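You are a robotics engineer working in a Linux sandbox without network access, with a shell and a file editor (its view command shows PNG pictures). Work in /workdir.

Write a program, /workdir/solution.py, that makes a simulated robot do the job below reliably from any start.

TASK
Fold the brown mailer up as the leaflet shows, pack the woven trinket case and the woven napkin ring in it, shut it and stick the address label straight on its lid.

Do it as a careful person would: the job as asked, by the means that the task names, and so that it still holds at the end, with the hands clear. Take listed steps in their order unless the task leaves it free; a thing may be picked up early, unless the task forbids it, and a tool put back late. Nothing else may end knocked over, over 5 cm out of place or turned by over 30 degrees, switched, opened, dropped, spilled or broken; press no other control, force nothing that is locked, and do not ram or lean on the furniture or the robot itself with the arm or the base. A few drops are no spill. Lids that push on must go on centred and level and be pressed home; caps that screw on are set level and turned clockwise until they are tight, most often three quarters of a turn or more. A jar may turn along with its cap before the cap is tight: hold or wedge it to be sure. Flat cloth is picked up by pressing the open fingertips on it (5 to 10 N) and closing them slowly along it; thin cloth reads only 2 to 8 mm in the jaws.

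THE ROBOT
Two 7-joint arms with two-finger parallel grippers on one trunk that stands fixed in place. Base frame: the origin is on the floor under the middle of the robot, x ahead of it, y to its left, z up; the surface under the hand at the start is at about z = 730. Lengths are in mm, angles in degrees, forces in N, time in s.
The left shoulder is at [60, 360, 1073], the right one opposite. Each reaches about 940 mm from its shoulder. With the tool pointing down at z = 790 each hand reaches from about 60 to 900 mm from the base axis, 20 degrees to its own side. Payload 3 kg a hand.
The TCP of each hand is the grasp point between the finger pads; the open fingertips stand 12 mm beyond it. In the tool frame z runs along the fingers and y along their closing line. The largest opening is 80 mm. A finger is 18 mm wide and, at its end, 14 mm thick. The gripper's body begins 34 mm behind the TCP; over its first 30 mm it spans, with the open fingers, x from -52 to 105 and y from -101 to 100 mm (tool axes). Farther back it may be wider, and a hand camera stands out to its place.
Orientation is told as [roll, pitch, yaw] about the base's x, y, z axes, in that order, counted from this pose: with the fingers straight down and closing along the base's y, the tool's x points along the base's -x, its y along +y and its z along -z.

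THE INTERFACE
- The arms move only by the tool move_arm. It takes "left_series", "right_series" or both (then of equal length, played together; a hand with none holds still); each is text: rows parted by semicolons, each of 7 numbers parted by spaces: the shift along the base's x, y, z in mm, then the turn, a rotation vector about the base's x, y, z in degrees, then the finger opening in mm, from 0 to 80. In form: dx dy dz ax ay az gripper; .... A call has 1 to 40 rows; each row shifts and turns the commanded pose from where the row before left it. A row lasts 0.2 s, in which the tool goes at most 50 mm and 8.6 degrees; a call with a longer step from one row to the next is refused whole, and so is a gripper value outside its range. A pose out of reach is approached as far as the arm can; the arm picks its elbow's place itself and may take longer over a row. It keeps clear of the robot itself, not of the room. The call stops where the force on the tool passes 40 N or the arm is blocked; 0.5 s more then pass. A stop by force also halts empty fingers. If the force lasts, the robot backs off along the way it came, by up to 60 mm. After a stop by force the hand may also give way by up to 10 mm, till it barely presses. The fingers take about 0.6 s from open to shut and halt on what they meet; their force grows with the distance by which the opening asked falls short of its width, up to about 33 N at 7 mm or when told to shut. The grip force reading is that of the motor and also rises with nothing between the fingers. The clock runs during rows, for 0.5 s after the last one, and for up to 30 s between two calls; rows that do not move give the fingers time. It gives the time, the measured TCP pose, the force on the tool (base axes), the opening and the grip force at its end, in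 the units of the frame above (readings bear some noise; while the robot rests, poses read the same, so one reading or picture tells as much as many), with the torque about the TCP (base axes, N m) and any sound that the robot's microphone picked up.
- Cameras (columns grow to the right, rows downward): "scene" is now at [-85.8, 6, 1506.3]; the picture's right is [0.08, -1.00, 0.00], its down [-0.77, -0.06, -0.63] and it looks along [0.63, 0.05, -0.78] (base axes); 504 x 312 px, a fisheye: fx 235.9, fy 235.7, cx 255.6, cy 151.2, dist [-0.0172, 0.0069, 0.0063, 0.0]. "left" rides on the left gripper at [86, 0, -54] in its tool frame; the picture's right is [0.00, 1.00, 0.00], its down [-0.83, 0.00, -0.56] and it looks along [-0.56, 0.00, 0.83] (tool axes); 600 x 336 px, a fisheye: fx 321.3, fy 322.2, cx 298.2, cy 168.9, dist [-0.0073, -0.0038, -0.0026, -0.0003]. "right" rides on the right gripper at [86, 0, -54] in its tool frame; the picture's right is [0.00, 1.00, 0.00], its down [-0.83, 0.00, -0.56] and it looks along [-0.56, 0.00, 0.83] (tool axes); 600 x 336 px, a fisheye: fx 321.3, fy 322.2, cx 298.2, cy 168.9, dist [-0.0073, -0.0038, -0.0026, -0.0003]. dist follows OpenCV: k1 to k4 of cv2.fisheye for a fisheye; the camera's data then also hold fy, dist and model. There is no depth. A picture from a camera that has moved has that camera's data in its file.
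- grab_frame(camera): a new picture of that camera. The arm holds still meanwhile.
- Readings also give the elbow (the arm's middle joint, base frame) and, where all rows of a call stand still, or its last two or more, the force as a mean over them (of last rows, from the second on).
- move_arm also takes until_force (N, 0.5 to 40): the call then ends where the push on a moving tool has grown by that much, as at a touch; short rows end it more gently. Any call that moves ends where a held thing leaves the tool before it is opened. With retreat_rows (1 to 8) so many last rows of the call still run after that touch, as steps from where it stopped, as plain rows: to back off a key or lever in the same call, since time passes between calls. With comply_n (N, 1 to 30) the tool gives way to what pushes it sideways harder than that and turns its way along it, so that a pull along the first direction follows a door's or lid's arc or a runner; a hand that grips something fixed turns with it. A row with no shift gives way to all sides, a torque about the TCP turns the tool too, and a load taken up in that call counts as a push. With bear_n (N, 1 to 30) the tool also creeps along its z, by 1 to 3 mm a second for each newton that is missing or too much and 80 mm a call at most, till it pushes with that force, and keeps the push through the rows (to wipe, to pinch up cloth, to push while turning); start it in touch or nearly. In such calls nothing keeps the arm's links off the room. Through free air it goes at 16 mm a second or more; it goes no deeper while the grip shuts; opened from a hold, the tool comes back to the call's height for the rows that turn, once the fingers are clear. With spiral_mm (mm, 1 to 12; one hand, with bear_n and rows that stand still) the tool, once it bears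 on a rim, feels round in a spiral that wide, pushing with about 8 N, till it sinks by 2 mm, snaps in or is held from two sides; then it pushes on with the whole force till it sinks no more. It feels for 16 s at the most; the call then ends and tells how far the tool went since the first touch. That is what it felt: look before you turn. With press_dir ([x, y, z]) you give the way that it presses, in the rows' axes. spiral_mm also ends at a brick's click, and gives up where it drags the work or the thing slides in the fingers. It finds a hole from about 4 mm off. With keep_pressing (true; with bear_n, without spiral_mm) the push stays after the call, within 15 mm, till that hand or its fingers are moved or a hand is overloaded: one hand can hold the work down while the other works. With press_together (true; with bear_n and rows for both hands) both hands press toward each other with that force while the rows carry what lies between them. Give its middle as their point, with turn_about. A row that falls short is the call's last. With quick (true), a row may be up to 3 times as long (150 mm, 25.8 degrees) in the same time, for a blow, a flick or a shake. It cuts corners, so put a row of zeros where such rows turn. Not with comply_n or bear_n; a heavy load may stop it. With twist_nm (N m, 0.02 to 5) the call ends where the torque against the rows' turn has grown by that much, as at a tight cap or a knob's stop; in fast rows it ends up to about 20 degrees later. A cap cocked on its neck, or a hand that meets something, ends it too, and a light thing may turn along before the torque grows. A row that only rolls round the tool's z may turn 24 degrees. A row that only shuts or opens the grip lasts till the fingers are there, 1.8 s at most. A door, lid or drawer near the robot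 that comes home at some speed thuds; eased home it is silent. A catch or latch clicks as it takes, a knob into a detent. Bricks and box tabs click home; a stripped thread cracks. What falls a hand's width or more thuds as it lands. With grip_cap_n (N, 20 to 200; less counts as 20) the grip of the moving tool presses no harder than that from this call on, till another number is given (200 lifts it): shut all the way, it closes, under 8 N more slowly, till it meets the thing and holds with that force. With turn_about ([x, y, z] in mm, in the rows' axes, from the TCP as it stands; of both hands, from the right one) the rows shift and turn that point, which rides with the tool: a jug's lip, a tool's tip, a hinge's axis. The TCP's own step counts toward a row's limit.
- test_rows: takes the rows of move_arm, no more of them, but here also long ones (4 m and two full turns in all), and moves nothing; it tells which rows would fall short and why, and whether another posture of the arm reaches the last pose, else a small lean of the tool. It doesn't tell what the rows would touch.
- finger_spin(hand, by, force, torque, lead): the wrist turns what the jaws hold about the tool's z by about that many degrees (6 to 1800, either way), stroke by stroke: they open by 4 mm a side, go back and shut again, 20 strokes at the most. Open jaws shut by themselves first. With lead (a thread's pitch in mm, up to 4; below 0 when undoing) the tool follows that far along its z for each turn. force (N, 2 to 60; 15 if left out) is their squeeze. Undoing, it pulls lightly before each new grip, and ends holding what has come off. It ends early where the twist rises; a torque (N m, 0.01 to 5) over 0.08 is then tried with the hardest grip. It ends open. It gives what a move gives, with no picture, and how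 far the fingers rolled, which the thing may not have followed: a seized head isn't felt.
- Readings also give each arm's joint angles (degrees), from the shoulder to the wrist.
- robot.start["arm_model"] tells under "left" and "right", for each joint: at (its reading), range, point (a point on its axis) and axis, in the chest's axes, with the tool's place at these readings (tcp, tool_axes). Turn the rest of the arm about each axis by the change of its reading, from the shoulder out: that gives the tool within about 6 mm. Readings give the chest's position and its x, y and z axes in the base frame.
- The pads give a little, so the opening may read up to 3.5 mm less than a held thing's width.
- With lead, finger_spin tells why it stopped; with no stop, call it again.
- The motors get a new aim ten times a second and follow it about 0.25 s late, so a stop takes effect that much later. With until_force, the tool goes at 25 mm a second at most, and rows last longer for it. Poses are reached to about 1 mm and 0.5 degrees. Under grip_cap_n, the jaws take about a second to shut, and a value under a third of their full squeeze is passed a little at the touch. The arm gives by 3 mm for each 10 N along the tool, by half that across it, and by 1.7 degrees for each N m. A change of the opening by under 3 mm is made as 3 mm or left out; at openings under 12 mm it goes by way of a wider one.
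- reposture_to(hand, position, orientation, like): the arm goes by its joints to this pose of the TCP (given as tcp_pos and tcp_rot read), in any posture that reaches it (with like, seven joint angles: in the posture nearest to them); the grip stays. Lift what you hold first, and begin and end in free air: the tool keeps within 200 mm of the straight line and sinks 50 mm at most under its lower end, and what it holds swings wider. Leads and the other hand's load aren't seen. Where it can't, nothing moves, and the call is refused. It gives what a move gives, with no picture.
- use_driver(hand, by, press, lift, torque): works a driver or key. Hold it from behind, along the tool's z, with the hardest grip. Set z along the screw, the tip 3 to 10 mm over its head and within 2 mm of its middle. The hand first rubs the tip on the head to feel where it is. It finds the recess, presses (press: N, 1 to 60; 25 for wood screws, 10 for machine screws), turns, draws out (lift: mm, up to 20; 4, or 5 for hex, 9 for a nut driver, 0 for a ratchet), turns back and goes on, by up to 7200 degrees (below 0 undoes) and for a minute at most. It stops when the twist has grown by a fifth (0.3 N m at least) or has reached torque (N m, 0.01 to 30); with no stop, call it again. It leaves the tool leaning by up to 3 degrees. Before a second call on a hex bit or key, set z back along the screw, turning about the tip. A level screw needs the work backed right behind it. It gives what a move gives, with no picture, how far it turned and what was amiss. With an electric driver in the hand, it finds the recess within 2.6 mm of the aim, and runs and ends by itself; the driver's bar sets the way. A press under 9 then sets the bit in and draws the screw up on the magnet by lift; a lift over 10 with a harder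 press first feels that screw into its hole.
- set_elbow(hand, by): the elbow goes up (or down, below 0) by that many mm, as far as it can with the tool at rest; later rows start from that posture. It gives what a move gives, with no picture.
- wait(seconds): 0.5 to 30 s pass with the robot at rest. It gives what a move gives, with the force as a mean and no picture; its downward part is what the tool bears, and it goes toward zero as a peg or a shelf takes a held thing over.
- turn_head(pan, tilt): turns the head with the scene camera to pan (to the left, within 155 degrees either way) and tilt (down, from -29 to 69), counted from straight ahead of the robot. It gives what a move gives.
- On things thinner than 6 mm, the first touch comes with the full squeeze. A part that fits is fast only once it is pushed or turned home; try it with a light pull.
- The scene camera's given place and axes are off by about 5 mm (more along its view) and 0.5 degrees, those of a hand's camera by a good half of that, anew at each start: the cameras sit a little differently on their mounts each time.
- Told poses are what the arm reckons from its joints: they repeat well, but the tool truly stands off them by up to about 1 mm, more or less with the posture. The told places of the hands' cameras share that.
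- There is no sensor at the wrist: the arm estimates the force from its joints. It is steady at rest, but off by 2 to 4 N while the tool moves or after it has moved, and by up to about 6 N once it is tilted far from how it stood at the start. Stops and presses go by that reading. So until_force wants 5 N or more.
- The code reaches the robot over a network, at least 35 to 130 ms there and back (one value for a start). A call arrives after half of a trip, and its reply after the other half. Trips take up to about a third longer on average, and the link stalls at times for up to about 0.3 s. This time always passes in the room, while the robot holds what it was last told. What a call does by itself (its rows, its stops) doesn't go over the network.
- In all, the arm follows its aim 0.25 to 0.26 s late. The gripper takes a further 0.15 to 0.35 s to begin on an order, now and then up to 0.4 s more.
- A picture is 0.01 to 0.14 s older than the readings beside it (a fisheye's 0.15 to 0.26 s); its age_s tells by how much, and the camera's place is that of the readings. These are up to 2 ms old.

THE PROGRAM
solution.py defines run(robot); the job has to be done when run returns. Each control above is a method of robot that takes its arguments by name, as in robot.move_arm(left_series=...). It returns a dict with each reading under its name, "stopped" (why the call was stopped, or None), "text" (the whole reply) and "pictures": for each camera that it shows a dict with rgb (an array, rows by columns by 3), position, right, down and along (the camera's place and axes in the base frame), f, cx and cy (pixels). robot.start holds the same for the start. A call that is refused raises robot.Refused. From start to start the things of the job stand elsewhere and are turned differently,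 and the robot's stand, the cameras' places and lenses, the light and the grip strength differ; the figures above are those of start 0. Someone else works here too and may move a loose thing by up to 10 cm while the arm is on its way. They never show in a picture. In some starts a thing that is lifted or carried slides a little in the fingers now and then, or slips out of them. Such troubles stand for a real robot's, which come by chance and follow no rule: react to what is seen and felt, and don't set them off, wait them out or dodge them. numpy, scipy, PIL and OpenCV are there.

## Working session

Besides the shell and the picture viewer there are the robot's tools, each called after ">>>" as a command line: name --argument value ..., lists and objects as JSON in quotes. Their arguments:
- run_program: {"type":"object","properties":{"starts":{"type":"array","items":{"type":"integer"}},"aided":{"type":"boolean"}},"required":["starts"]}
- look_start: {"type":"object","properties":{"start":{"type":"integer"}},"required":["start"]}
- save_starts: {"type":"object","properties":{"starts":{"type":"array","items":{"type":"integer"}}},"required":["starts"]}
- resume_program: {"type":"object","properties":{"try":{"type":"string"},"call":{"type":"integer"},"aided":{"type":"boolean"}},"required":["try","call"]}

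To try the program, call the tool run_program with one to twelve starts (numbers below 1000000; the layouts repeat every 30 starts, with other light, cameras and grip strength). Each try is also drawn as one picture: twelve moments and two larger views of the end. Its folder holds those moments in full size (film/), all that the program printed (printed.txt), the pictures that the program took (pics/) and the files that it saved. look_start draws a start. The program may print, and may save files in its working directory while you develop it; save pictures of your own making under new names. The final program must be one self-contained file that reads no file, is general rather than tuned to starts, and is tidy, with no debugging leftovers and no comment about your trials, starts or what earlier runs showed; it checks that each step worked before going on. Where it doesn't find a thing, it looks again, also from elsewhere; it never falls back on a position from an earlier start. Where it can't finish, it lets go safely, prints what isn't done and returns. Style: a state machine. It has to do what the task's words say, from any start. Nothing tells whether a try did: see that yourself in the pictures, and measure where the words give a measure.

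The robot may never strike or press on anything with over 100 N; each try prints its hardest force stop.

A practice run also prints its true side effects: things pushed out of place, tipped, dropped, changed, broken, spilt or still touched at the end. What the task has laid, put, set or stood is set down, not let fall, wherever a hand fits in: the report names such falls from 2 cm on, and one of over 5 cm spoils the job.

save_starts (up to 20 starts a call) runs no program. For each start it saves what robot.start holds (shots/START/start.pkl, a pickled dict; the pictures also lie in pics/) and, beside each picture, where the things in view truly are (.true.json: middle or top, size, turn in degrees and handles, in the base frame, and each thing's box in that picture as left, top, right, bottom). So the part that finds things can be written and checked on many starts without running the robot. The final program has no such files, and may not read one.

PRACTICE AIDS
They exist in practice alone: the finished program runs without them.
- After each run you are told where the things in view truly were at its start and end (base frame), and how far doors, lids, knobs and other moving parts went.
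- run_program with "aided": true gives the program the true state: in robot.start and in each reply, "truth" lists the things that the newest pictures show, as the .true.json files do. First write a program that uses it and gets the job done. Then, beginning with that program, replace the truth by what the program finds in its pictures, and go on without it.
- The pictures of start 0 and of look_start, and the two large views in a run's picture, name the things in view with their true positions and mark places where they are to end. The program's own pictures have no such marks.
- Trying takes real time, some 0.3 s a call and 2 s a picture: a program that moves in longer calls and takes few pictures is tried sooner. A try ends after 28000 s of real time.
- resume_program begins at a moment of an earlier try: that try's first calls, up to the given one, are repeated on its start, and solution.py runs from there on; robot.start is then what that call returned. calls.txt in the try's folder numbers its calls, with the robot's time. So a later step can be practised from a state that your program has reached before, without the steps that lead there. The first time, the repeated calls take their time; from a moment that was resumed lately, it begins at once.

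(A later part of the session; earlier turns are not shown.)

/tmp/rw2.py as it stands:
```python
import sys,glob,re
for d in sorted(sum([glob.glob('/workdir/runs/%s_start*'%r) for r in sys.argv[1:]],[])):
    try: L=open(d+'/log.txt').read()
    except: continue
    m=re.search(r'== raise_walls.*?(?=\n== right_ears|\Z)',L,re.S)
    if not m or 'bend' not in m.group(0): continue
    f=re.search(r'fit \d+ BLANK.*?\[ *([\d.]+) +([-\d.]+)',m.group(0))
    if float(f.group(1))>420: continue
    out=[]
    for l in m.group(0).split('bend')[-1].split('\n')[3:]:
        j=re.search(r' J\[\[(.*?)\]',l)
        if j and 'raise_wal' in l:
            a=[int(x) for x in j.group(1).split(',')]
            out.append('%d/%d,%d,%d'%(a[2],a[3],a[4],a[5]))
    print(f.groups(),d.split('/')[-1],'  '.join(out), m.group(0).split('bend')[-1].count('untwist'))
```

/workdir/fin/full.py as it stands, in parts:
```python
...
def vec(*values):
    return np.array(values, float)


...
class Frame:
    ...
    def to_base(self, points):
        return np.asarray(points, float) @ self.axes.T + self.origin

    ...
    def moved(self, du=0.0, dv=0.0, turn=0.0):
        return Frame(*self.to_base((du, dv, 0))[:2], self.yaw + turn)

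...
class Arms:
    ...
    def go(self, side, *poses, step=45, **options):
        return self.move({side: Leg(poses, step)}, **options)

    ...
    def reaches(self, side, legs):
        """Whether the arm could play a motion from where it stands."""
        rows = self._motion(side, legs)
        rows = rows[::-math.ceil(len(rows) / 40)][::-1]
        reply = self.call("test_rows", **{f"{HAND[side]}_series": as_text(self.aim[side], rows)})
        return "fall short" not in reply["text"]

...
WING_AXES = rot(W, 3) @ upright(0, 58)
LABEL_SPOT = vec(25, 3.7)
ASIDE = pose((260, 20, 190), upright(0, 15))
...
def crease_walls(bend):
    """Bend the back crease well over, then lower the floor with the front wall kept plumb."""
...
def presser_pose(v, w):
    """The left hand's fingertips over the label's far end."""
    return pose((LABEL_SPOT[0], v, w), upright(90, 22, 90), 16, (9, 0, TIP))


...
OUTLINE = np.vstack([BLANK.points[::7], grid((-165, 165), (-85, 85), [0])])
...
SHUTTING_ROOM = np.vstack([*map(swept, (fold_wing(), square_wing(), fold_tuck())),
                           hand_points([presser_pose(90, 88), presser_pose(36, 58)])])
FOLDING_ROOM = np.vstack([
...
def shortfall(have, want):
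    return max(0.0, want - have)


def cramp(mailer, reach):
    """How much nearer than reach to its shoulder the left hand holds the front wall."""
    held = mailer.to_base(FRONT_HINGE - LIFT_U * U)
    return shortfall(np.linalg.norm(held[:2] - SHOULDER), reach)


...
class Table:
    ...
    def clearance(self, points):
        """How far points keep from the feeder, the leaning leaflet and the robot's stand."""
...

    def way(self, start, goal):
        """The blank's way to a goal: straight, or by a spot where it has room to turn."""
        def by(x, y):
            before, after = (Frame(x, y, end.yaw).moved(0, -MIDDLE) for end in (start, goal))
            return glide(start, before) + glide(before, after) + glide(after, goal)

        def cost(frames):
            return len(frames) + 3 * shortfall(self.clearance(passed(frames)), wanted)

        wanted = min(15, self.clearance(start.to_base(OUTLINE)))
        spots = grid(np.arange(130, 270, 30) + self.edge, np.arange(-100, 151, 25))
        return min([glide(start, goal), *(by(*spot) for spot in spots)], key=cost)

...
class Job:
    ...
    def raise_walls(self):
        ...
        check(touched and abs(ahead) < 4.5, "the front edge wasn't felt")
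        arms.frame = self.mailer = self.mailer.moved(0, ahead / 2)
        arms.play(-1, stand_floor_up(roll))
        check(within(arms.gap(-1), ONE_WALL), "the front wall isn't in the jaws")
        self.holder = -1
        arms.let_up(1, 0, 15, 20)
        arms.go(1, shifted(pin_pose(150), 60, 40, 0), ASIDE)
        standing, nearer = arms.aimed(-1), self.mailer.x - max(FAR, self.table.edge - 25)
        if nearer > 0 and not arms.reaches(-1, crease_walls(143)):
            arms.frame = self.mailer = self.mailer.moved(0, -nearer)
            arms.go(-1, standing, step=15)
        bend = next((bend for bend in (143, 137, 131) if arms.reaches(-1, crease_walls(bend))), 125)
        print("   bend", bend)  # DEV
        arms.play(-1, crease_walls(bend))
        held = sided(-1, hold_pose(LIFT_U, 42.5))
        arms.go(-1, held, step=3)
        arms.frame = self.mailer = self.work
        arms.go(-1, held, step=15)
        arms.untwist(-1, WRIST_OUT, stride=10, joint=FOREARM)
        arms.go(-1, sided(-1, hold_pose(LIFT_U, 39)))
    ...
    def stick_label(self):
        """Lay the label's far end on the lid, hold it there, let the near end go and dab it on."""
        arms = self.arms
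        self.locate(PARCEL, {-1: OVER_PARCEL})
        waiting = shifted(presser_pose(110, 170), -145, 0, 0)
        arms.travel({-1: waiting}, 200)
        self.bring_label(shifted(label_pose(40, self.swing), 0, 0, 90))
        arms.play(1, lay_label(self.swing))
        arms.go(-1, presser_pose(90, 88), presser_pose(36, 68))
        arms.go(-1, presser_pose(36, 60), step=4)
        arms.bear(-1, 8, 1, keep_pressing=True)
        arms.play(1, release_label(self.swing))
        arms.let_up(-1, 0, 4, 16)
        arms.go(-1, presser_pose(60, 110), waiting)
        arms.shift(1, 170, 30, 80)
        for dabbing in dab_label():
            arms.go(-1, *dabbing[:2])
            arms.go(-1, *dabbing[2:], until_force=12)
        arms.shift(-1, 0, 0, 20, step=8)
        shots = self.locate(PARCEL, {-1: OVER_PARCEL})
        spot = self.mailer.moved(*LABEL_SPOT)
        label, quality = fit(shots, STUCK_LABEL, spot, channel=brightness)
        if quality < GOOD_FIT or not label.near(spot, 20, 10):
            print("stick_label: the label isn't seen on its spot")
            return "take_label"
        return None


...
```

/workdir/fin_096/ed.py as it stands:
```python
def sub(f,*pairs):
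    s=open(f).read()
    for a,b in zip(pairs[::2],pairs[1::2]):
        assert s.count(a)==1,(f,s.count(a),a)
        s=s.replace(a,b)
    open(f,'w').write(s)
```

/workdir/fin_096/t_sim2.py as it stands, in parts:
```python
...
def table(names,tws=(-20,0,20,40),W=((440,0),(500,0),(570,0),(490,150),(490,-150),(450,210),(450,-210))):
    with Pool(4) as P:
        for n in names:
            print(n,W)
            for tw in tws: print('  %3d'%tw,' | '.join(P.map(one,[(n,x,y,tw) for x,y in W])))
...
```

```bash
cd /workdir/fin; cat > /tmp/e1.py <<'E'
from ed import sub
sub('p5.py', '''    def way(self, start, goal):
''', '''    def creasing_place(self, brink):
        """A little farther off if the left wrist would flip as it lowers the floor at the brink."""
        def cost(shift):
            frame = brink.moved(0, shift)
            return (20 * shortfall(self.clearance(frame.to_base(OUTLINE)), 15)
                    + cramp(frame, 385) + 0.3 * shift)

        return brink.moved(0, min((0, 20, 40), key=cost))

    def way(self, start, goal):
''')
sub('p6.py', '''        if nearer > 0 and not arms.reaches(-1, crease_walls(143)):
            arms.frame = self.mailer = self.mailer.moved(0, -nearer)
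            arms.go(-1, standing, step=15)
''', '''        too_far = nearer > 0 and not arms.reaches(-1, crease_walls(143))
        place = self.mailer.moved(0, -nearer) if too_far else self.table.creasing_place(self.mailer)
        arms.frame = self.mailer = place
        arms.go(-1, standing, step=15)
''', 'presser_pose(36, 68)', 'presser_pose(33, 68)', 'presser_pose(36, 60)', 'presser_pose(33, 60)')
sub('p4.py', 'LABEL_SPOT = vec(25, 3.7)', 'LABEL_SPOT = vec(25, 0.7)')
sub('p5.py', 'presser_pose(36, 58)', 'presser_pose(33, 58)')
E
PYTHONPATH=. python3 /tmp/e1.py; ./mk right_ears 1; awk 'length>100 && !/DEV/' full.py
```

```text
(no output)
```

>>> run_program --starts '[145,122,143,142]'

```text
start 145: the program ran to its end; ended at 116 s after 74 calls; force stops 0; side effects: order box front is still touched; picture: runs/098_start145/film.png
truly, at the start (base frame, mm): brown mailer middle [361.0, 90.0, 731.0], turned -104.0 degrees; woven trinket case middle [363.0, 390.0, 741.0], turned 35.0 degrees; brown mailer inside top [365.0, 89.0, 733.0], turned -104.0 degrees; woven napkin ring middle [530.0, 282.0, 740.0], turned 101.0 degrees; address label middle [534.0, -292.0, 805.0], turned -71.0 degrees; label feeder middle [575.0, -278.0, 767.0], turned -71.0 degrees; leaflet middle [765.0, 56.0, 863.0], turned -81.0 degrees; brown mailer right lid wing middle [491.0, -48.0, 731.0], turned to 0.0 degrees (shut 90.0, open 0.0); brown mailer tuck flap middle [587.0, 34.0, 731.0], turned to -0.0 degrees (shut 90.0, open 0.0); brown mailer lid middle [515.0, 52.0, 731.0], turned to -0.0 degrees (shut 90.0, open 0.0); brown mailer right back ear middle [410.0, -38.0, 731.0], turned to 0.0 degrees (shut 90.0, open 0.0); brown mailer back wall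 middle [439.0, 71.0, 731.0], turned to -0.0 degrees (shut 90.0, open 0.0); brown mailer left inner wall middle [405.0, 269.0, 731.0], turned to -0.0 degrees (shut 90.0, open 0.0); brown mailer left wall top middle [397.0, 239.0, 731.0], turned to -0.0 degrees (shut 90.0, open 0.0); brown mailer left lid wing middle [540.0, 152.0, 731.0], turned to 0.0 degrees (shut 90.0, open 0.0); brown mailer right outer wall middle [332.0, -29.0, 731.0], turned to -0.0 degrees (shut 90.0, open 0.0)
truly, at the end (base frame, mm): brown mailer middle [495.0, 178.0, 732.0], turned -90.0 degrees; woven trinket case middle [363.0, 390.0, 741.0], turned 35.0 degrees; brown mailer inside top [499.0, 178.0, 733.0], turned -90.0 degrees; address label middle [534.0, -292.0, 805.0], turned -71.0 degrees; brown mailer left front ear middle [441.0, 291.0, 759.0], turned to 0.0 degrees (shut 90.0, open 0.0); brown mailer front wall middle [441.0, 179.0, 760.0], turned to 85.3 degrees (shut 90.0, open 0.0); brown mailer left outer wall middle [495.0, 300.0, 732.0], turned to 0.7 degrees (shut 90.0, open 0.0); brown mailer left wall top middle [495.0, 332.0, 732.0], turned to 0.1 degrees (shut 90.0, open 0.0); brown mailer left back ear middle [555.0, 291.0, 757.0], turned to 0.3 degrees (shut 90.0, open 0.0); brown mailer left inner wall middle [495.0, 363.0, 733.0], turned to -0.0 degrees (shut 90.0, open 0.0); brown mailer back wall middle [556.0, 178.0, 758.0], turned to 70.3 degrees (shut 90.0, open 0.0); brown mailer left lid wing middle [582.0, 281.0, 833.0], turned to 0.4 degrees (shut 90.0, open 0.0); brown mailer lid middle [582.0, 178.0, 832.0], turned to 0.2 degrees (shut 90.0, open 0.0); brown mailer right front ear middle [441.0, 66.0, 759.0], turned to 0.1 degrees (shut 90.0, open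 0.0); brown mailer right outer wall middle [494.0, 56.0, 732.0], turned to 0.1 degrees (shut 90.0, open 0.0); brown mailer right back ear middle [555.0, 66.0, 757.0], turned to 0.0 degrees (shut 90.0, open 0.0)
truly, parts that move: brown mailer right lid wing turns from 90 (shut) to 0 (open) degrees: 0 at the start, 0 to 0.8 on the way, 0.8 at the end; brown mailer tuck flap turns from 90 (shut) to 0 (open) degrees: -0 at the start, -0 to -0 on the way, 0 at the end; brown mailer lid turns from 90 (shut) to 0 (open) degrees: -0 at the start, -0 to 4.7 on the way, 0.2 at the end; brown mailer right back ear turns from 90 (shut) to 0 (open) degrees: 0 at the start, 0 to 0.3 on the way, 0 at the end; brown mailer back wall turns from 90 (shut) to 0 (open) degrees: -0 at the start, -0.1 to 138.5 on the way, 70.3 at the end; brown mailer left inner wall turns from 90 (shut) to 0 (open) degrees: -0 at the start, -0 to -0 on the way, -0 at the end; brown mailer left wall top turns from 90 (shut) to 0 (open) degrees: -0 at the start, -0 to 0.1 on the way, 0.1 at the end; brown mailer left lid wing turns from 90 (shut) to 0 (open) degrees: 0 at the start, 0 to 0.4 on the way, 0.4 at the end

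start 122: the program ran to its end; ended at 194 s after 135 calls; force stops 0; side effects: order box front is still touched; picture: runs/098_start122/film.png
truly, at the start (base frame, mm): brown mailer middle [386.0, -5.0, 731.0], turned -50.0 degrees; woven trinket case middle [605.0, 313.0, 741.0], turned 91.0 degrees; brown mailer inside top [389.0, -3.0, 733.0], turned -50.0 degrees; woven napkin ring middle [492.0, 381.0, 740.0], turned 28.0 degrees; address label middle [525.0, -267.0, 805.0], turned -61.0 degrees; brown mailer right outer wall middle [465.0, -98.0, 731.0], turned to -0.0 degrees (shut 90.0, open 0.0); brown mailer right wall top middle [485.0, -122.0, 731.0], turned to -0.0 degrees (shut 90.0, open 0.0); brown mailer right back ear middle [518.0, -40.0, 731.0], turned to 0.0 degrees (shut 90.0, open 0.0); brown mailer right inner wall middle [506.0, -146.0, 731.0], turned to -0.0 degrees (shut 90.0, open 0.0); brown mailer right front ear middle [399.0, -142.0, 731.0], turned to -0.0 degrees (shut 90.0, open 0.0); brown mailer left lid wing middle [440.0, 176.0, 731.0], turned to 0.0 degrees (shut 90.0, open 0.0); label feeder middle [563.0, -246.0, 767.0], turned -61.0 degrees; brown mailer back wall middle [447.0, 47.0, 731.0], turned to -0.0 degrees (shut 90.0, open 0.0); brown mailer right lid wing middle [573.0, 20.0, 731.0], turned to 0.0 degrees (shut 90.0, open 0.0); brown mailer front wall middle [325.0, -57.0, 731.0], turned to 0.0 degrees (shut 90.0, open 0.0); brown mailer lid middle [506.0, 98.0, 731.0], turned to -0.0 degrees (shut 90.0, open 0.0)
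truly, at the end (base frame, mm): brown mailer middle [510.0, 211.0, 732.0], turned -90.0 degrees; brown mailer inside top [514.0, 211.0, 733.0], turned -90.0 degrees; woven napkin ring middle [399.0, 444.0, 740.0], turned 26.0 degrees; address label middle [525.0, -267.0, 805.0], turned -61.0 degrees; brown mailer left front ear middle [456.0, 323.0, 758.0], turned to 0.0 degrees (shut 90.0, open 0.0); brown mailer front wall middle [456.0, 210.0, 760.0], turned to 85.4 degrees (shut 90.0, open 0.0); brown mailer left outer wall middle [510.0, 333.0, 732.0], turned to 0.6 degrees (shut 90.0, open 0.0); brown mailer left wall top middle [510.0, 364.0, 732.0], turned to 0.0 degrees (shut 90.0, open 0.0); brown mailer left back ear middle [570.0, 323.0, 757.0], turned to 0.1 degrees (shut 90.0, open 0.0); brown mailer back wall middle [570.0, 211.0, 759.0], turned to 71.8 degrees (shut 90.0, open 0.0); brown mailer left inner wall middle [510.0, 395.0, 732.0], turned to 0.0 degrees (shut 90.0, open 0.0); brown mailer left lid wing middle [595.0, 313.0, 833.0], turned to 0.1 degrees (shut 90.0, open 0.0); brown mailer lid middle [595.0, 211.0, 833.0], turned to 0.1 degrees (shut 90.0, open 0.0); brown mailer right front ear middle [457.0, 98.0, 759.0], turned to 0.0 degrees (shut 90.0, open 0.0); brown mailer right outer wall middle [510.0, 89.0, 732.0], turned to 0.0 degrees (shut 90.0, open 0.0); brown mailer right back ear middle [570.0, 98.0, 757.0], turned to 0.0 degrees (shut 90.0, open 0.0)
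truly, parts that move: brown mailer right outer wall turns from 90 (shut) to 0 (open) degrees: -0 at the start, -0.1 to 0.2 on the way, 0 at the end; brown mailer right wall top turns from 90 (shut) to 0 (open) degrees: -0 at the start, -0 to 0.5 on the way, 0.5 at the end; brown mailer right back ear turns from 90 (shut) to 0 (open) degrees: 0 at the start, 0 to 0.3 on the way, 0 at the end; brown mailer right inner wall turns from 90 (shut) to 0 (open) degrees: -0 at the start, -0 to -0 on the way, -0 at the end; brown mailer right front ear turns from 90 (shut) to 0 (open) degrees: -0 at the start, -0 to -0 on the way, 0 at the end; brown mailer left lid wing turns from 90 (shut) to 0 (open) degrees: 0 at the start, 0 to 0.1 on the way, 0.1 at the end; brown mailer back wall turns from 90 (shut) to 0 (open) degrees: -0 at the start, -0 to 139.1 on the way, 71.8 at the end; brown mailer right lid wing turns from 90 (shut) to 0 (open) degrees: 0 at the start, 0 to 0.7 on the way, 0.7 at the end

start 143: the program ran to its end; ended at 128 s after 89 calls; force stops 0; side effects: order box front is still touched; picture: runs/098_start143/film.png
truly, at the start (base frame, mm): brown mailer middle [376.0, 153.0, 731.0], turned -90.0 degrees; woven trinket case middle [546.0, 373.0, 741.0], turned 39.0 degrees; brown mailer inside top [380.0, 153.0, 733.0], turned -90.0 degrees; woven napkin ring middle [648.0, 365.0, 740.0], turned -64.0 degrees; address label middle [435.0, -253.0, 805.0], turned -105.0 degrees; brown mailer left inner wall middle [375.0, 338.0, 731.0], turned to 0.0 degrees (shut 90.0, open 0.0); brown mailer left wall top middle [375.0, 307.0, 731.0], turned to -0.0 degrees (shut 90.0, open 0.0); brown mailer left outer wall middle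 [376.0, 275.0, 731.0], turned to -0.0 degrees (shut 90.0, open 0.0); brown mailer left back ear middle [454.0, 266.0, 731.0], turned to 0.0 degrees (shut 90.0, open 0.0); brown mailer left front ear middle [297.0, 266.0, 731.0], turned to -0.0 degrees (shut 90.0, open 0.0); brown mailer left lid wing middle [534.0, 257.0, 731.0], turned to 0.0 degrees (shut 90.0, open 0.0); brown mailer back wall middle [456.0, 154.0, 731.0], turned to -0.0 degrees (shut 90.0, open 0.0); brown mailer right lid wing middle [535.0, 51.0, 731.0], turned to 0.0 degrees (shut 90.0, open 0.0); brown mailer front wall middle [296.0, 153.0, 731.0], turned to -0.0 degrees (shut 90.0, open 0.0); brown mailer lid middle [534.0, 154.0, 731.0], turned to -0.0 degrees (shut 90.0, open 0.0); brown mailer right back ear middle [455.0, 41.0, 731.0], turned to 0.0 degrees (shut 90.0, open 0.0)
truly, at the end (base frame, mm): brown mailer middle [511.0, 213.0, 732.0], turned -90.0 degrees; brown mailer inside top [515.0, 213.0, 733.0], turned -90.0 degrees; address label middle [435.0, -253.0, 805.0], turned -105.0 degrees; brown mailer left front ear middle [457.0, 325.0, 759.0], turned to 0.0 degrees (shut 90.0, open 0.0); brown mailer front wall middle [457.0, 213.0, 760.0], turned to 85.3 degrees (shut 90.0, open 0.0); brown mailer left outer wall middle [510.0, 335.0, 732.0], turned to 0.7 degrees (shut 90.0, open 0.0); brown mailer left wall top middle [510.0, 367.0, 732.0], turned to 0.1 degrees (shut 90.0, open 0.0); brown mailer left back ear middle [571.0, 325.0, 757.0], turned to 0.4 degrees (shut 90.0, open 0.0); brown mailer back wall middle [572.0, 213.0, 759.0], turned to 70.6 degrees (shut 90.0, open 0.0); brown mailer left inner wall middle [510.0, 397.0, 733.0], turned to -0.0 degrees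 (shut 90.0, open 0.0); brown mailer left lid wing middle [597.0, 315.0, 833.0], turned to 0.4 degrees (shut 90.0, open 0.0); brown mailer lid middle [598.0, 213.0, 832.0], turned to 0.3 degrees (shut 90.0, open 0.0); brown mailer right front ear middle [457.0, 100.0, 759.0], turned to 0.0 degrees (shut 90.0, open 0.0); label feeder middle [477.0, -265.0, 767.0], turned -105.0 degrees; brown mailer right outer wall middle [511.0, 91.0, 732.0], turned to 0.1 degrees (shut 90.0, open 0.0); brown mailer right back ear middle [571.0, 100.0, 757.0], turned to -0.1 degrees (shut 90.0, open 0.0)
truly, parts that move: brown mailer left inner wall turns from 90 (shut) to 0 (open) degrees: 0 at the start, 0 to 0 on the way, -0 at the end; brown mailer left wall top turns from 90 (shut) to 0 (open) degrees: -0 at the start, -0 to 0.1 on the way, 0.1 at the end; brown mailer left outer wall turns from 90 (shut) to 0 (open) degrees: -0 at the start, -2.4 to 1.2 on the way, 0.7 at the end; brown mailer left back ear turns from 90 (shut) to 0 (open) degrees: 0 at the start, -1.4 to 0.4 on the way, 0.4 at the end; brown mailer left front ear turns from 90 (shut) to 0 (open) degrees: -0 at the start, -0 to -0 on the way, 0 at the end; brown mailer left lid wing turns from 90 (shut) to 0 (open) degrees: 0 at the start, 0 to 0.4 on the way, 0.4 at the end; brown mailer back wall turns from 90 (shut) to 0 (open) degrees: -0 at the start, -0 to 138.5 on the way, 70.6 at the end; brown mailer right lid wing turns from 90 (shut) to 0 (open) degrees: 0 at the start, 0 to 0.7 on the way, 0.7 at the end

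start 142: the program ran to its end; ended at 138 s after 87 calls; force stops 0; side effects: order box front is still touched; picture: runs/098_start142/film.png
truly, at the start (base frame, mm): brown mailer middle [379.0, 125.0, 731.0], turned -85.0 degrees; woven trinket case middle [579.0, 410.0, 741.0], turned -10.0 degrees; brown mailer inside top [383.0, 126.0, 733.0], turned -85.0 degrees; woven napkin ring middle [618.0, 302.0, 740.0], turned -169.0 degrees; address label middle [494.0, -205.0, 805.0], turned -109.0 degrees; brown mailer right lid wing middle [545.0, 36.0, 731.0], turned to 0.0 degrees (shut 90.0, open 0.0); label feeder middle [535.0, -219.0, 767.0], turned -109.0 degrees; brown mailer right back ear middle [466.0, 20.0, 731.0], turned to 0.0 degrees (shut 90.0, open 0.0); brown mailer left back ear middle [448.0, 244.0, 731.0], turned to 0.0 degrees (shut 90.0, open 0.0); brown mailer left inner wall middle [364.0, 309.0, 731.0], turned to -0.0 degrees (shut 90.0, open 0.0); leaflet middle [839.0, 14.0, 863.0], turned -85.0 degrees; brown mailer left wall top middle [366.0, 279.0, 731.0], turned to -0.0 degrees (shut 90.0, open 0.0); brown mailer left lid wing middle [528.0, 240.0, 731.0], turned to 0.0 degrees (shut 90.0, open 0.0); brown mailer left outer wall middle [369.0, 247.0, 731.0], turned to -0.0 degrees (shut 90.0, open 0.0); brown mailer lid middle [536.0, 138.0, 731.0], turned to -0.0 degrees (shut 90.0, open 0.0); brown mailer tuck flap middle [611.0, 144.0, 731.0], turned to -0.0 degrees (shut 90.0, open 0.0)
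truly, at the end (base frame, mm): brown mailer middle [525.0, 272.0, 732.0], turned -90.0 degrees; brown mailer inside top [529.0, 272.0, 733.0], turned -90.0 degrees; woven napkin ring middle [419.0, 503.0, 740.0], turned -168.0 degrees; address label middle [494.0, -205.0, 805.0], turned -109.0 degrees; brown mailer left front ear middle [471.0, 384.0, 758.0], turned to 0.0 degrees (shut 90.0, open 0.0); brown mailer front wall middle [471.0, 272.0, 760.0], turned to 85.3 degrees (shut 90.0, open 0.0); brown mailer left outer wall middle [525.0, 394.0, 732.0], turned to 0.6 degrees (shut 90.0, open 0.0); brown mailer left wall top middle [524.0, 426.0, 732.0], turned to 0.0 degrees (shut 90.0, open 0.0); brown mailer left back ear middle [585.0, 385.0, 757.0], turned to 0.3 degrees (shut 90.0, open 0.0); brown mailer back wall middle [586.0, 272.0, 759.0], turned to 71.0 degrees (shut 90.0, open 0.0); brown mailer left inner wall middle [524.0, 457.0, 732.0], turned to -0.0 degrees (shut 90.0, open 0.0); brown mailer left lid wing middle [611.0, 375.0, 833.0], turned to 0.3 degrees (shut 90.0, open 0.0); brown mailer lid middle [611.0, 272.0, 833.0], turned to 0.1 degrees (shut 90.0, open 0.0); brown mailer right front ear middle [472.0, 159.0, 759.0], turned to 0.0 degrees (shut 90.0, open 0.0); brown mailer right outer wall middle [526.0, 150.0, 732.0], turned to 0.4 degrees (shut 90.0, open 0.0); brown mailer right back ear middle [586.0, 160.0, 757.0], turned to 0.2 degrees (shut 90.0, open 0.0)
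truly, parts that move: brown mailer right lid wing turns from 90 (shut) to 0 (open) degrees: 0 at the start, 0 to 0.7 on the way, 0.7 at the end; brown mailer right back ear turns from 90 (shut) to 0 (open) degrees: 0 at the start, 0 to 0.4 on the way, 0.2 at the end; brown mailer left back ear turns from 90 (shut) to 0 (open) degrees: 0 at the start, -1.3 to 0.3 on the way, 0.3 at the end; brown mailer left inner wall turns from 90 (shut) to 0 (open) degrees: -0 at the start, -0 to -0 on the way, -0 at the end; brown mailer left wall top turns from 90 (shut) to 0 (open) degrees: -0 at the start, -0 to 0.1 on the way, 0 at the end; brown mailer left lid wing turns from 90 (shut) to 0 (open) degrees: 0 at the start, 0 to 0.3 on the way, 0.3 at the end; brown mailer left outer wall turns from 90 (shut) to 0 (open) degrees: -0 at the start, -2.3 to 1 on the way, 0.6 at the end; brown mailer lid turns from 90 (shut) to 0 (open) degrees: -0 at the start, -0 to 4.9 on the way, 0.1 at the end
```

```bash
cd /workdir/runs; python3 /tmp/rw2.py 098; for s in 145 122 143 142; do sed -n '/== raise_walls/,/== right_ears/p' 098_start$s/log.txt | grep -v " r\[\|fit\|test" | sed 's/ g[0-9.]*//g' | cut -c1-110 | head -24; done
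```

```text
('318.1', '-0.1') 098_start122 60/151,-94,28  59/151,-101,29  50/148,-78,18  27/155,-21,0 5
('362.1', '46.3') 098_start142 27/157,48,-2  33/158,49,-10  21/152,35,5  29/154,-14,3 4
('367.4', '59.6') 098_start143 30/160,30,-4  30/161,30,-10  26/155,19,0  26/155,-17,0 3
('320.8', '0.8') 098_start145 18/161,-12,-6  7/162,-8,-12  25/156,-33,-1  24/157,-21,-2 1
== raise_walls call 46 t64 cpu4 [  6  -7  27 158   7  29 -64] [ 15  -7  18 158   5  29 -62]
47 t66 raise_wal l[-68,-70,90] F[-1,2,1] |   J[[-28,-12,92,164,-29,17,3]]
48 t68 untwist l[-68,-70,90] F[1,0,0] |   J[[-6,2,64,162,-57,25,22]]
49 t70 untwist l[-68,-70,90] F[0,-1,0] |   J[[5,1,53,162,-55,25,21]]
57 t80 raise_wal l[-67.7,-68.1,0.6] F[0,-1,0] |  !! touch  J[[13,28,39,151,-91,36,48]]
58 t85 raise_wal l[-68,52,153] F[0,0,-2] |   J[[5,-4,34,161,-36,4,-16]]
59 t86 raise_wal l[-68,51,131] F[0,0,2] |   J[[24,1,20,155,23,18,-67]]
60 t88 raise_wal l[-68,51,132] F[2,-1,1] |   J[[24,1,20,155,22,18,-68]]
63 t94 raise_wal l[-68,52,131] F[-1,-1,1] |   J[[21,5,18,150,18,20,-67]]
   bend 143
65 t96 raise_wal l[-70,157,83] F[0,4,9] |   J[[11,49,13,88,19,90,-69]]
66 t103 raise_wal l[-70,157,82] F[-1,3,8] |   J[[11,49,13,88,19,90,-69]]
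67 t109 raise_wal l[-69,-51,36] F[0,2,3] |   J[[25,18,18,161,-12,-6,-36]]
68 t110 raise_wal l[-66,-53,30] F[0,2,2] |   J[[39,19,7,162,-8,-12,-37]]
69 t114 raise_wal l[-67,-54,30] F[1,0,1] |   J[[-21,23,25,156,-33,-1,-56]]
70 t115 untwist l[-66,-53,31] F[-1,1,1] |   J[[-19,22,25,157,-20,-2,-66]]
71 t116 raise_wal l[-66,-53,27] F[-1,0,2] |   J[[-18,22,24,157,-21,-2,-66]]
END t116 
== raise_walls call 103 t135 cpu10 [  3  -7  30 158   7  29 -64] [ 27  -2  11 150 -31  46 -42]
104 t138 raise_wal l[-69,-70,90] F[0,0,1] |   J[[-27,-14,94,165,-21,16,-2]]
105 t139 untwist l[-68,-70,90] F[-1,-1,2] |   J[[-5,2,63,161,-56,26,22]]
106 t141 untwist l[-69,-70,90] F[0,0,1] |   J[[15,1,43,161,-54,25,21]]
114 t152 raise_wal l[-68.2,-63.9,0.9] F[0,-1,0] |  !! touch  J[[4,32,47,151,-93,41,47]]
115 t157 raise_wal l[-68,52,154] F[1,-2,-1] |   J[[-58,31,93,154,-83,33,13]]
116 t159 raise_wal l[-68,52,131] F[-1,-3,2] |   J[[-53,44,83,150,-66,38,-6]]
117 t161 raise_wal l[-68,52,131] F[0,-2,1] |   J[[-53,44,83,150,-66,38,-7]]
120 t166 raise_wal l[-68,52,132] F[0,-3,3] |   J[[-51,46,80,144,-64,40,-11]]
   bend 143
122 t169 raise_wal l[-69,158,83] F[0,3,13] |   J[[-25,76,64,86,-25,93,-40]]
123 t176 raise_wal l[-69,157,83] F[0,3,12] |   J[[-25,76,64,87,-25,93,-40]]
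124 t182 raise_wal l[-68,-50,36] F[2,1,3] |   J[[-33,44,60,151,-94,28,19]]
125 t184 raise_wal l[-66,-53,30] F[1,1,1] |   J[[-31,44,59,151,-101,29,27]]
126 t188 raise_wal l[-66,-53,30] F[0,-2,2] |   J[[-59,38,50,148,-78,18,-29]]
127 t189 untwist l[-66,-53,30] F[0,-1,1] |   J[[-49,32,42,149,-68,10,-35]]
128 t190 untwist l[-66,-54,30] F[-1,0,1] |   J[[-42,28,36,150,-60,6,-41]]
129 t191 untwist l[-66,-54,30] F[1,0,1] |   J[[-33,25,30,153,-44,2,-53]]
130 t192 untwist l[-66,-53,31] F[0,0,0] |   J[[-28,24,28,155,-29,1,-64]]
131 t193 untwist l[-66,-53,31] F[2,0,1] |   J[[-26,23,27,155,-21,0,-71]]
132 t194 raise_wal l[-66,-53,29] F[1,-3,10] |   J[[-25,23,27,155,-21,0,-71]]
END t194 
== raise_walls call 58 t77 cpu4 [  1  -4  20 155   3  29 -72] [ 34  11   6 132 -23  56 -33]
59 t80 raise_wal l[-68,-70,90] F[0,-2,0] |   J[[-32,-15,83,170,-30,8,-8]]
   REFUSED reposture_to was refused: it found no way there; nothing moved [ -4.  -8.  51. 168. -48.  14.   4.]
   REFUSED reposture_to was refused: it found no way there; nothing moved [-14. -11.  62. 168. -42.  12.   0.]
   REFUSED reposture_to was refused: it found no way there; nothing moved [-21. -13.  70. 169. -37.  10.  -3.]
67 t91 raise_wal l[-67.5,-66.3,0.9] F[-1,-1,1] |  !! touch  J[[-77,-34,132,163,-28,-11,-1]]
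68 t95 raise_wal l[-68,52,153] F[2,-4,-2] |   J[[-2,-4,33,163,-17,1,-44]]
69 t97 raise_wal l[-68,51,131] F[0,-3,1] |   J[[14,1,19,154,23,21,-78]]
70 t98 raise_wal l[-67,51,132] F[0,-4,1] |   J[[14,1,19,154,23,21,-79]]
73 t104 raise_wal l[-68,51,132] F[0,-3,2] |   J[[13,6,17,148,18,23,-78]]
   bend 143
75 t107 raise_wal l[-68,157,83] F[-1,1,11] |   J[[7,54,12,78,15,97,-71]]
76 t114 raise_wal l[-68,157,83] F[-1,1,10] |   J[[6,54,12,78,15,97,-71]]
77 t120 raise_wal l[-68,-52,37] F[-1,0,2] |   J[[10,18,30,160,30,-4,-82]]
78 t121 raise_wal l[-65,-54,31] F[-2,-1,3] |   J[[12,20,30,161,30,-10,-82]]
79 t124 raise_wal l[-66,-54,31] F[1,-2,2] |   J[[-16,21,26,155,19,0,-101]]
80 t125 untwist l[-66,-53,31] F[0,-2,1] |   J[[-20,21,27,156,5,0,-90]]
81 t126 untwist l[-66,-54,31] F[0,-1,1] |   J[[-21,22,27,156,-3,0,-84]]
82 t127 untwist l[-66,-53,31] F[0,-1,2] |   J[[-24,22,27,156,-17,0,-73]]
83 t128 raise_wal l[-66,-53,28] F[0,0,2] |   J[[-23,23,26,155,-17,0,-73]]
END t128 
== raise_walls call 58 t83 cpu5 [ 11  -4  12 154   2  29 -69] [ 28   9  11 134 -25  55 -33]
59 t86 raise_wal l[-68,-70,90] F[0,-1,0] |   J[[23,-1,24,164,-62,21,17]]
67 t98 raise_wal l[-68.4,-63.1,0.0] F[0,-1,0] |  !! touch  J[[24,23,18,152,-96,25,46]]
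68 t102 raise_wal l[-67,52,154] F[0,-2,-2] |   J[[20,-3,9,161,-32,3,-30]]
69 t104 raise_wal l[-67,51,132] F[0,-2,1] |   J[[33,1,2,154,23,21,-77]]
70 t105 raise_wal l[-67,50,132] F[0,-1,2] |   J[[33,1,2,154,23,21,-77]]
73 t111 raise_wal l[-67,51,132] F[0,-1,3] |   J[[31,6,1,147,22,23,-78]]
   bend 143
75 t114 raise_wal l[-67,156,84] F[0,3,12] |   J[[16,53,1,78,23,98,-75]]
76 t121 raise_wal l[-67,156,84] F[0,3,12] |   J[[16,53,1,78,23,98,-75]]
77 t127 raise_wal l[-67,-52,37] F[1,-1,1] |   J[[18,18,27,157,48,-2,-94]]
78 t128 raise_wal l[-65,-54,32] F[0,1,2] |   J[[14,22,33,158,49,-10,-95]]
79 t132 raise_wal l[-66,-54,32] F[0,0,2] |   J[[-16,20,21,152,35,5,-122]]
80 t133 untwist l[-65,-53,30] F[1,1,1] |   J[[-23,21,25,153,23,3,-113]]
81 t134 untwist l[-66,-54,31] F[1,-1,2] |   J[[-28,22,27,154,9,3,-102]]
82 t136 untwist l[-66,-53,31] F[0,0,2] |   J[[-32,22,28,154,-1,2,-94]]
83 t137 untwist l[-66,-53,31] F[0,1,1] |   J[[-35,23,29,154,-14,3,-85]]
84 t138 raise_wal l[-66,-53,29] F[1,-2,6] |   J[[-35,24,29,154,-14,3,-85]]
END t138 
```

```bash
cd /workdir; ls; ls fin; wc -l fin/p*.py; diff -rq fin fin_096
```

```text
dev
fin
fin_087
fin_090
fin_096
pics
runs
shots
solution.py
start0
summ.py
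L
S
T
dev.py
ed.py
full.py
mk
p1.py
p2.py
p3.py
p4.py
p5.py
p6.py
probe1.py
probe2.py
scene.pkl
t_107.py
t_c43.py
t_cal.py
t_col.py
t_dls.py
t_dls2.py
t_ease.py
t_edge.py
t_hold.py
t_lab.py
t_lab2.py
t_lay.py
t_lid.py
t_out.py
t_park.py
t_plan.py
t_post.py
t_rep.py
t_scene.py
t_seed.py
t_seed2.py
t_sim.py
t_sim2.py
t_sim3.py
t_sim4.py
t_thing.py
t_tw.py
  177 fin/p1.py
  278 fin/p2.py
  364 fin/p3.py
  331 fin/p4.py
  241 fin/p5.py
  650 fin/p6.py
   31 fin/probe1.py
   30 fin/probe2.py
 2102 total
Files fin/full.py and fin_096/full.py differ
Files fin/p4.py and fin_096/p4.py differ
Files fin/p5.py and fin_096/p5.py differ
Files fin/p6.py and fin_096/p6.py differ
Only in fin: t_seed2.py
```

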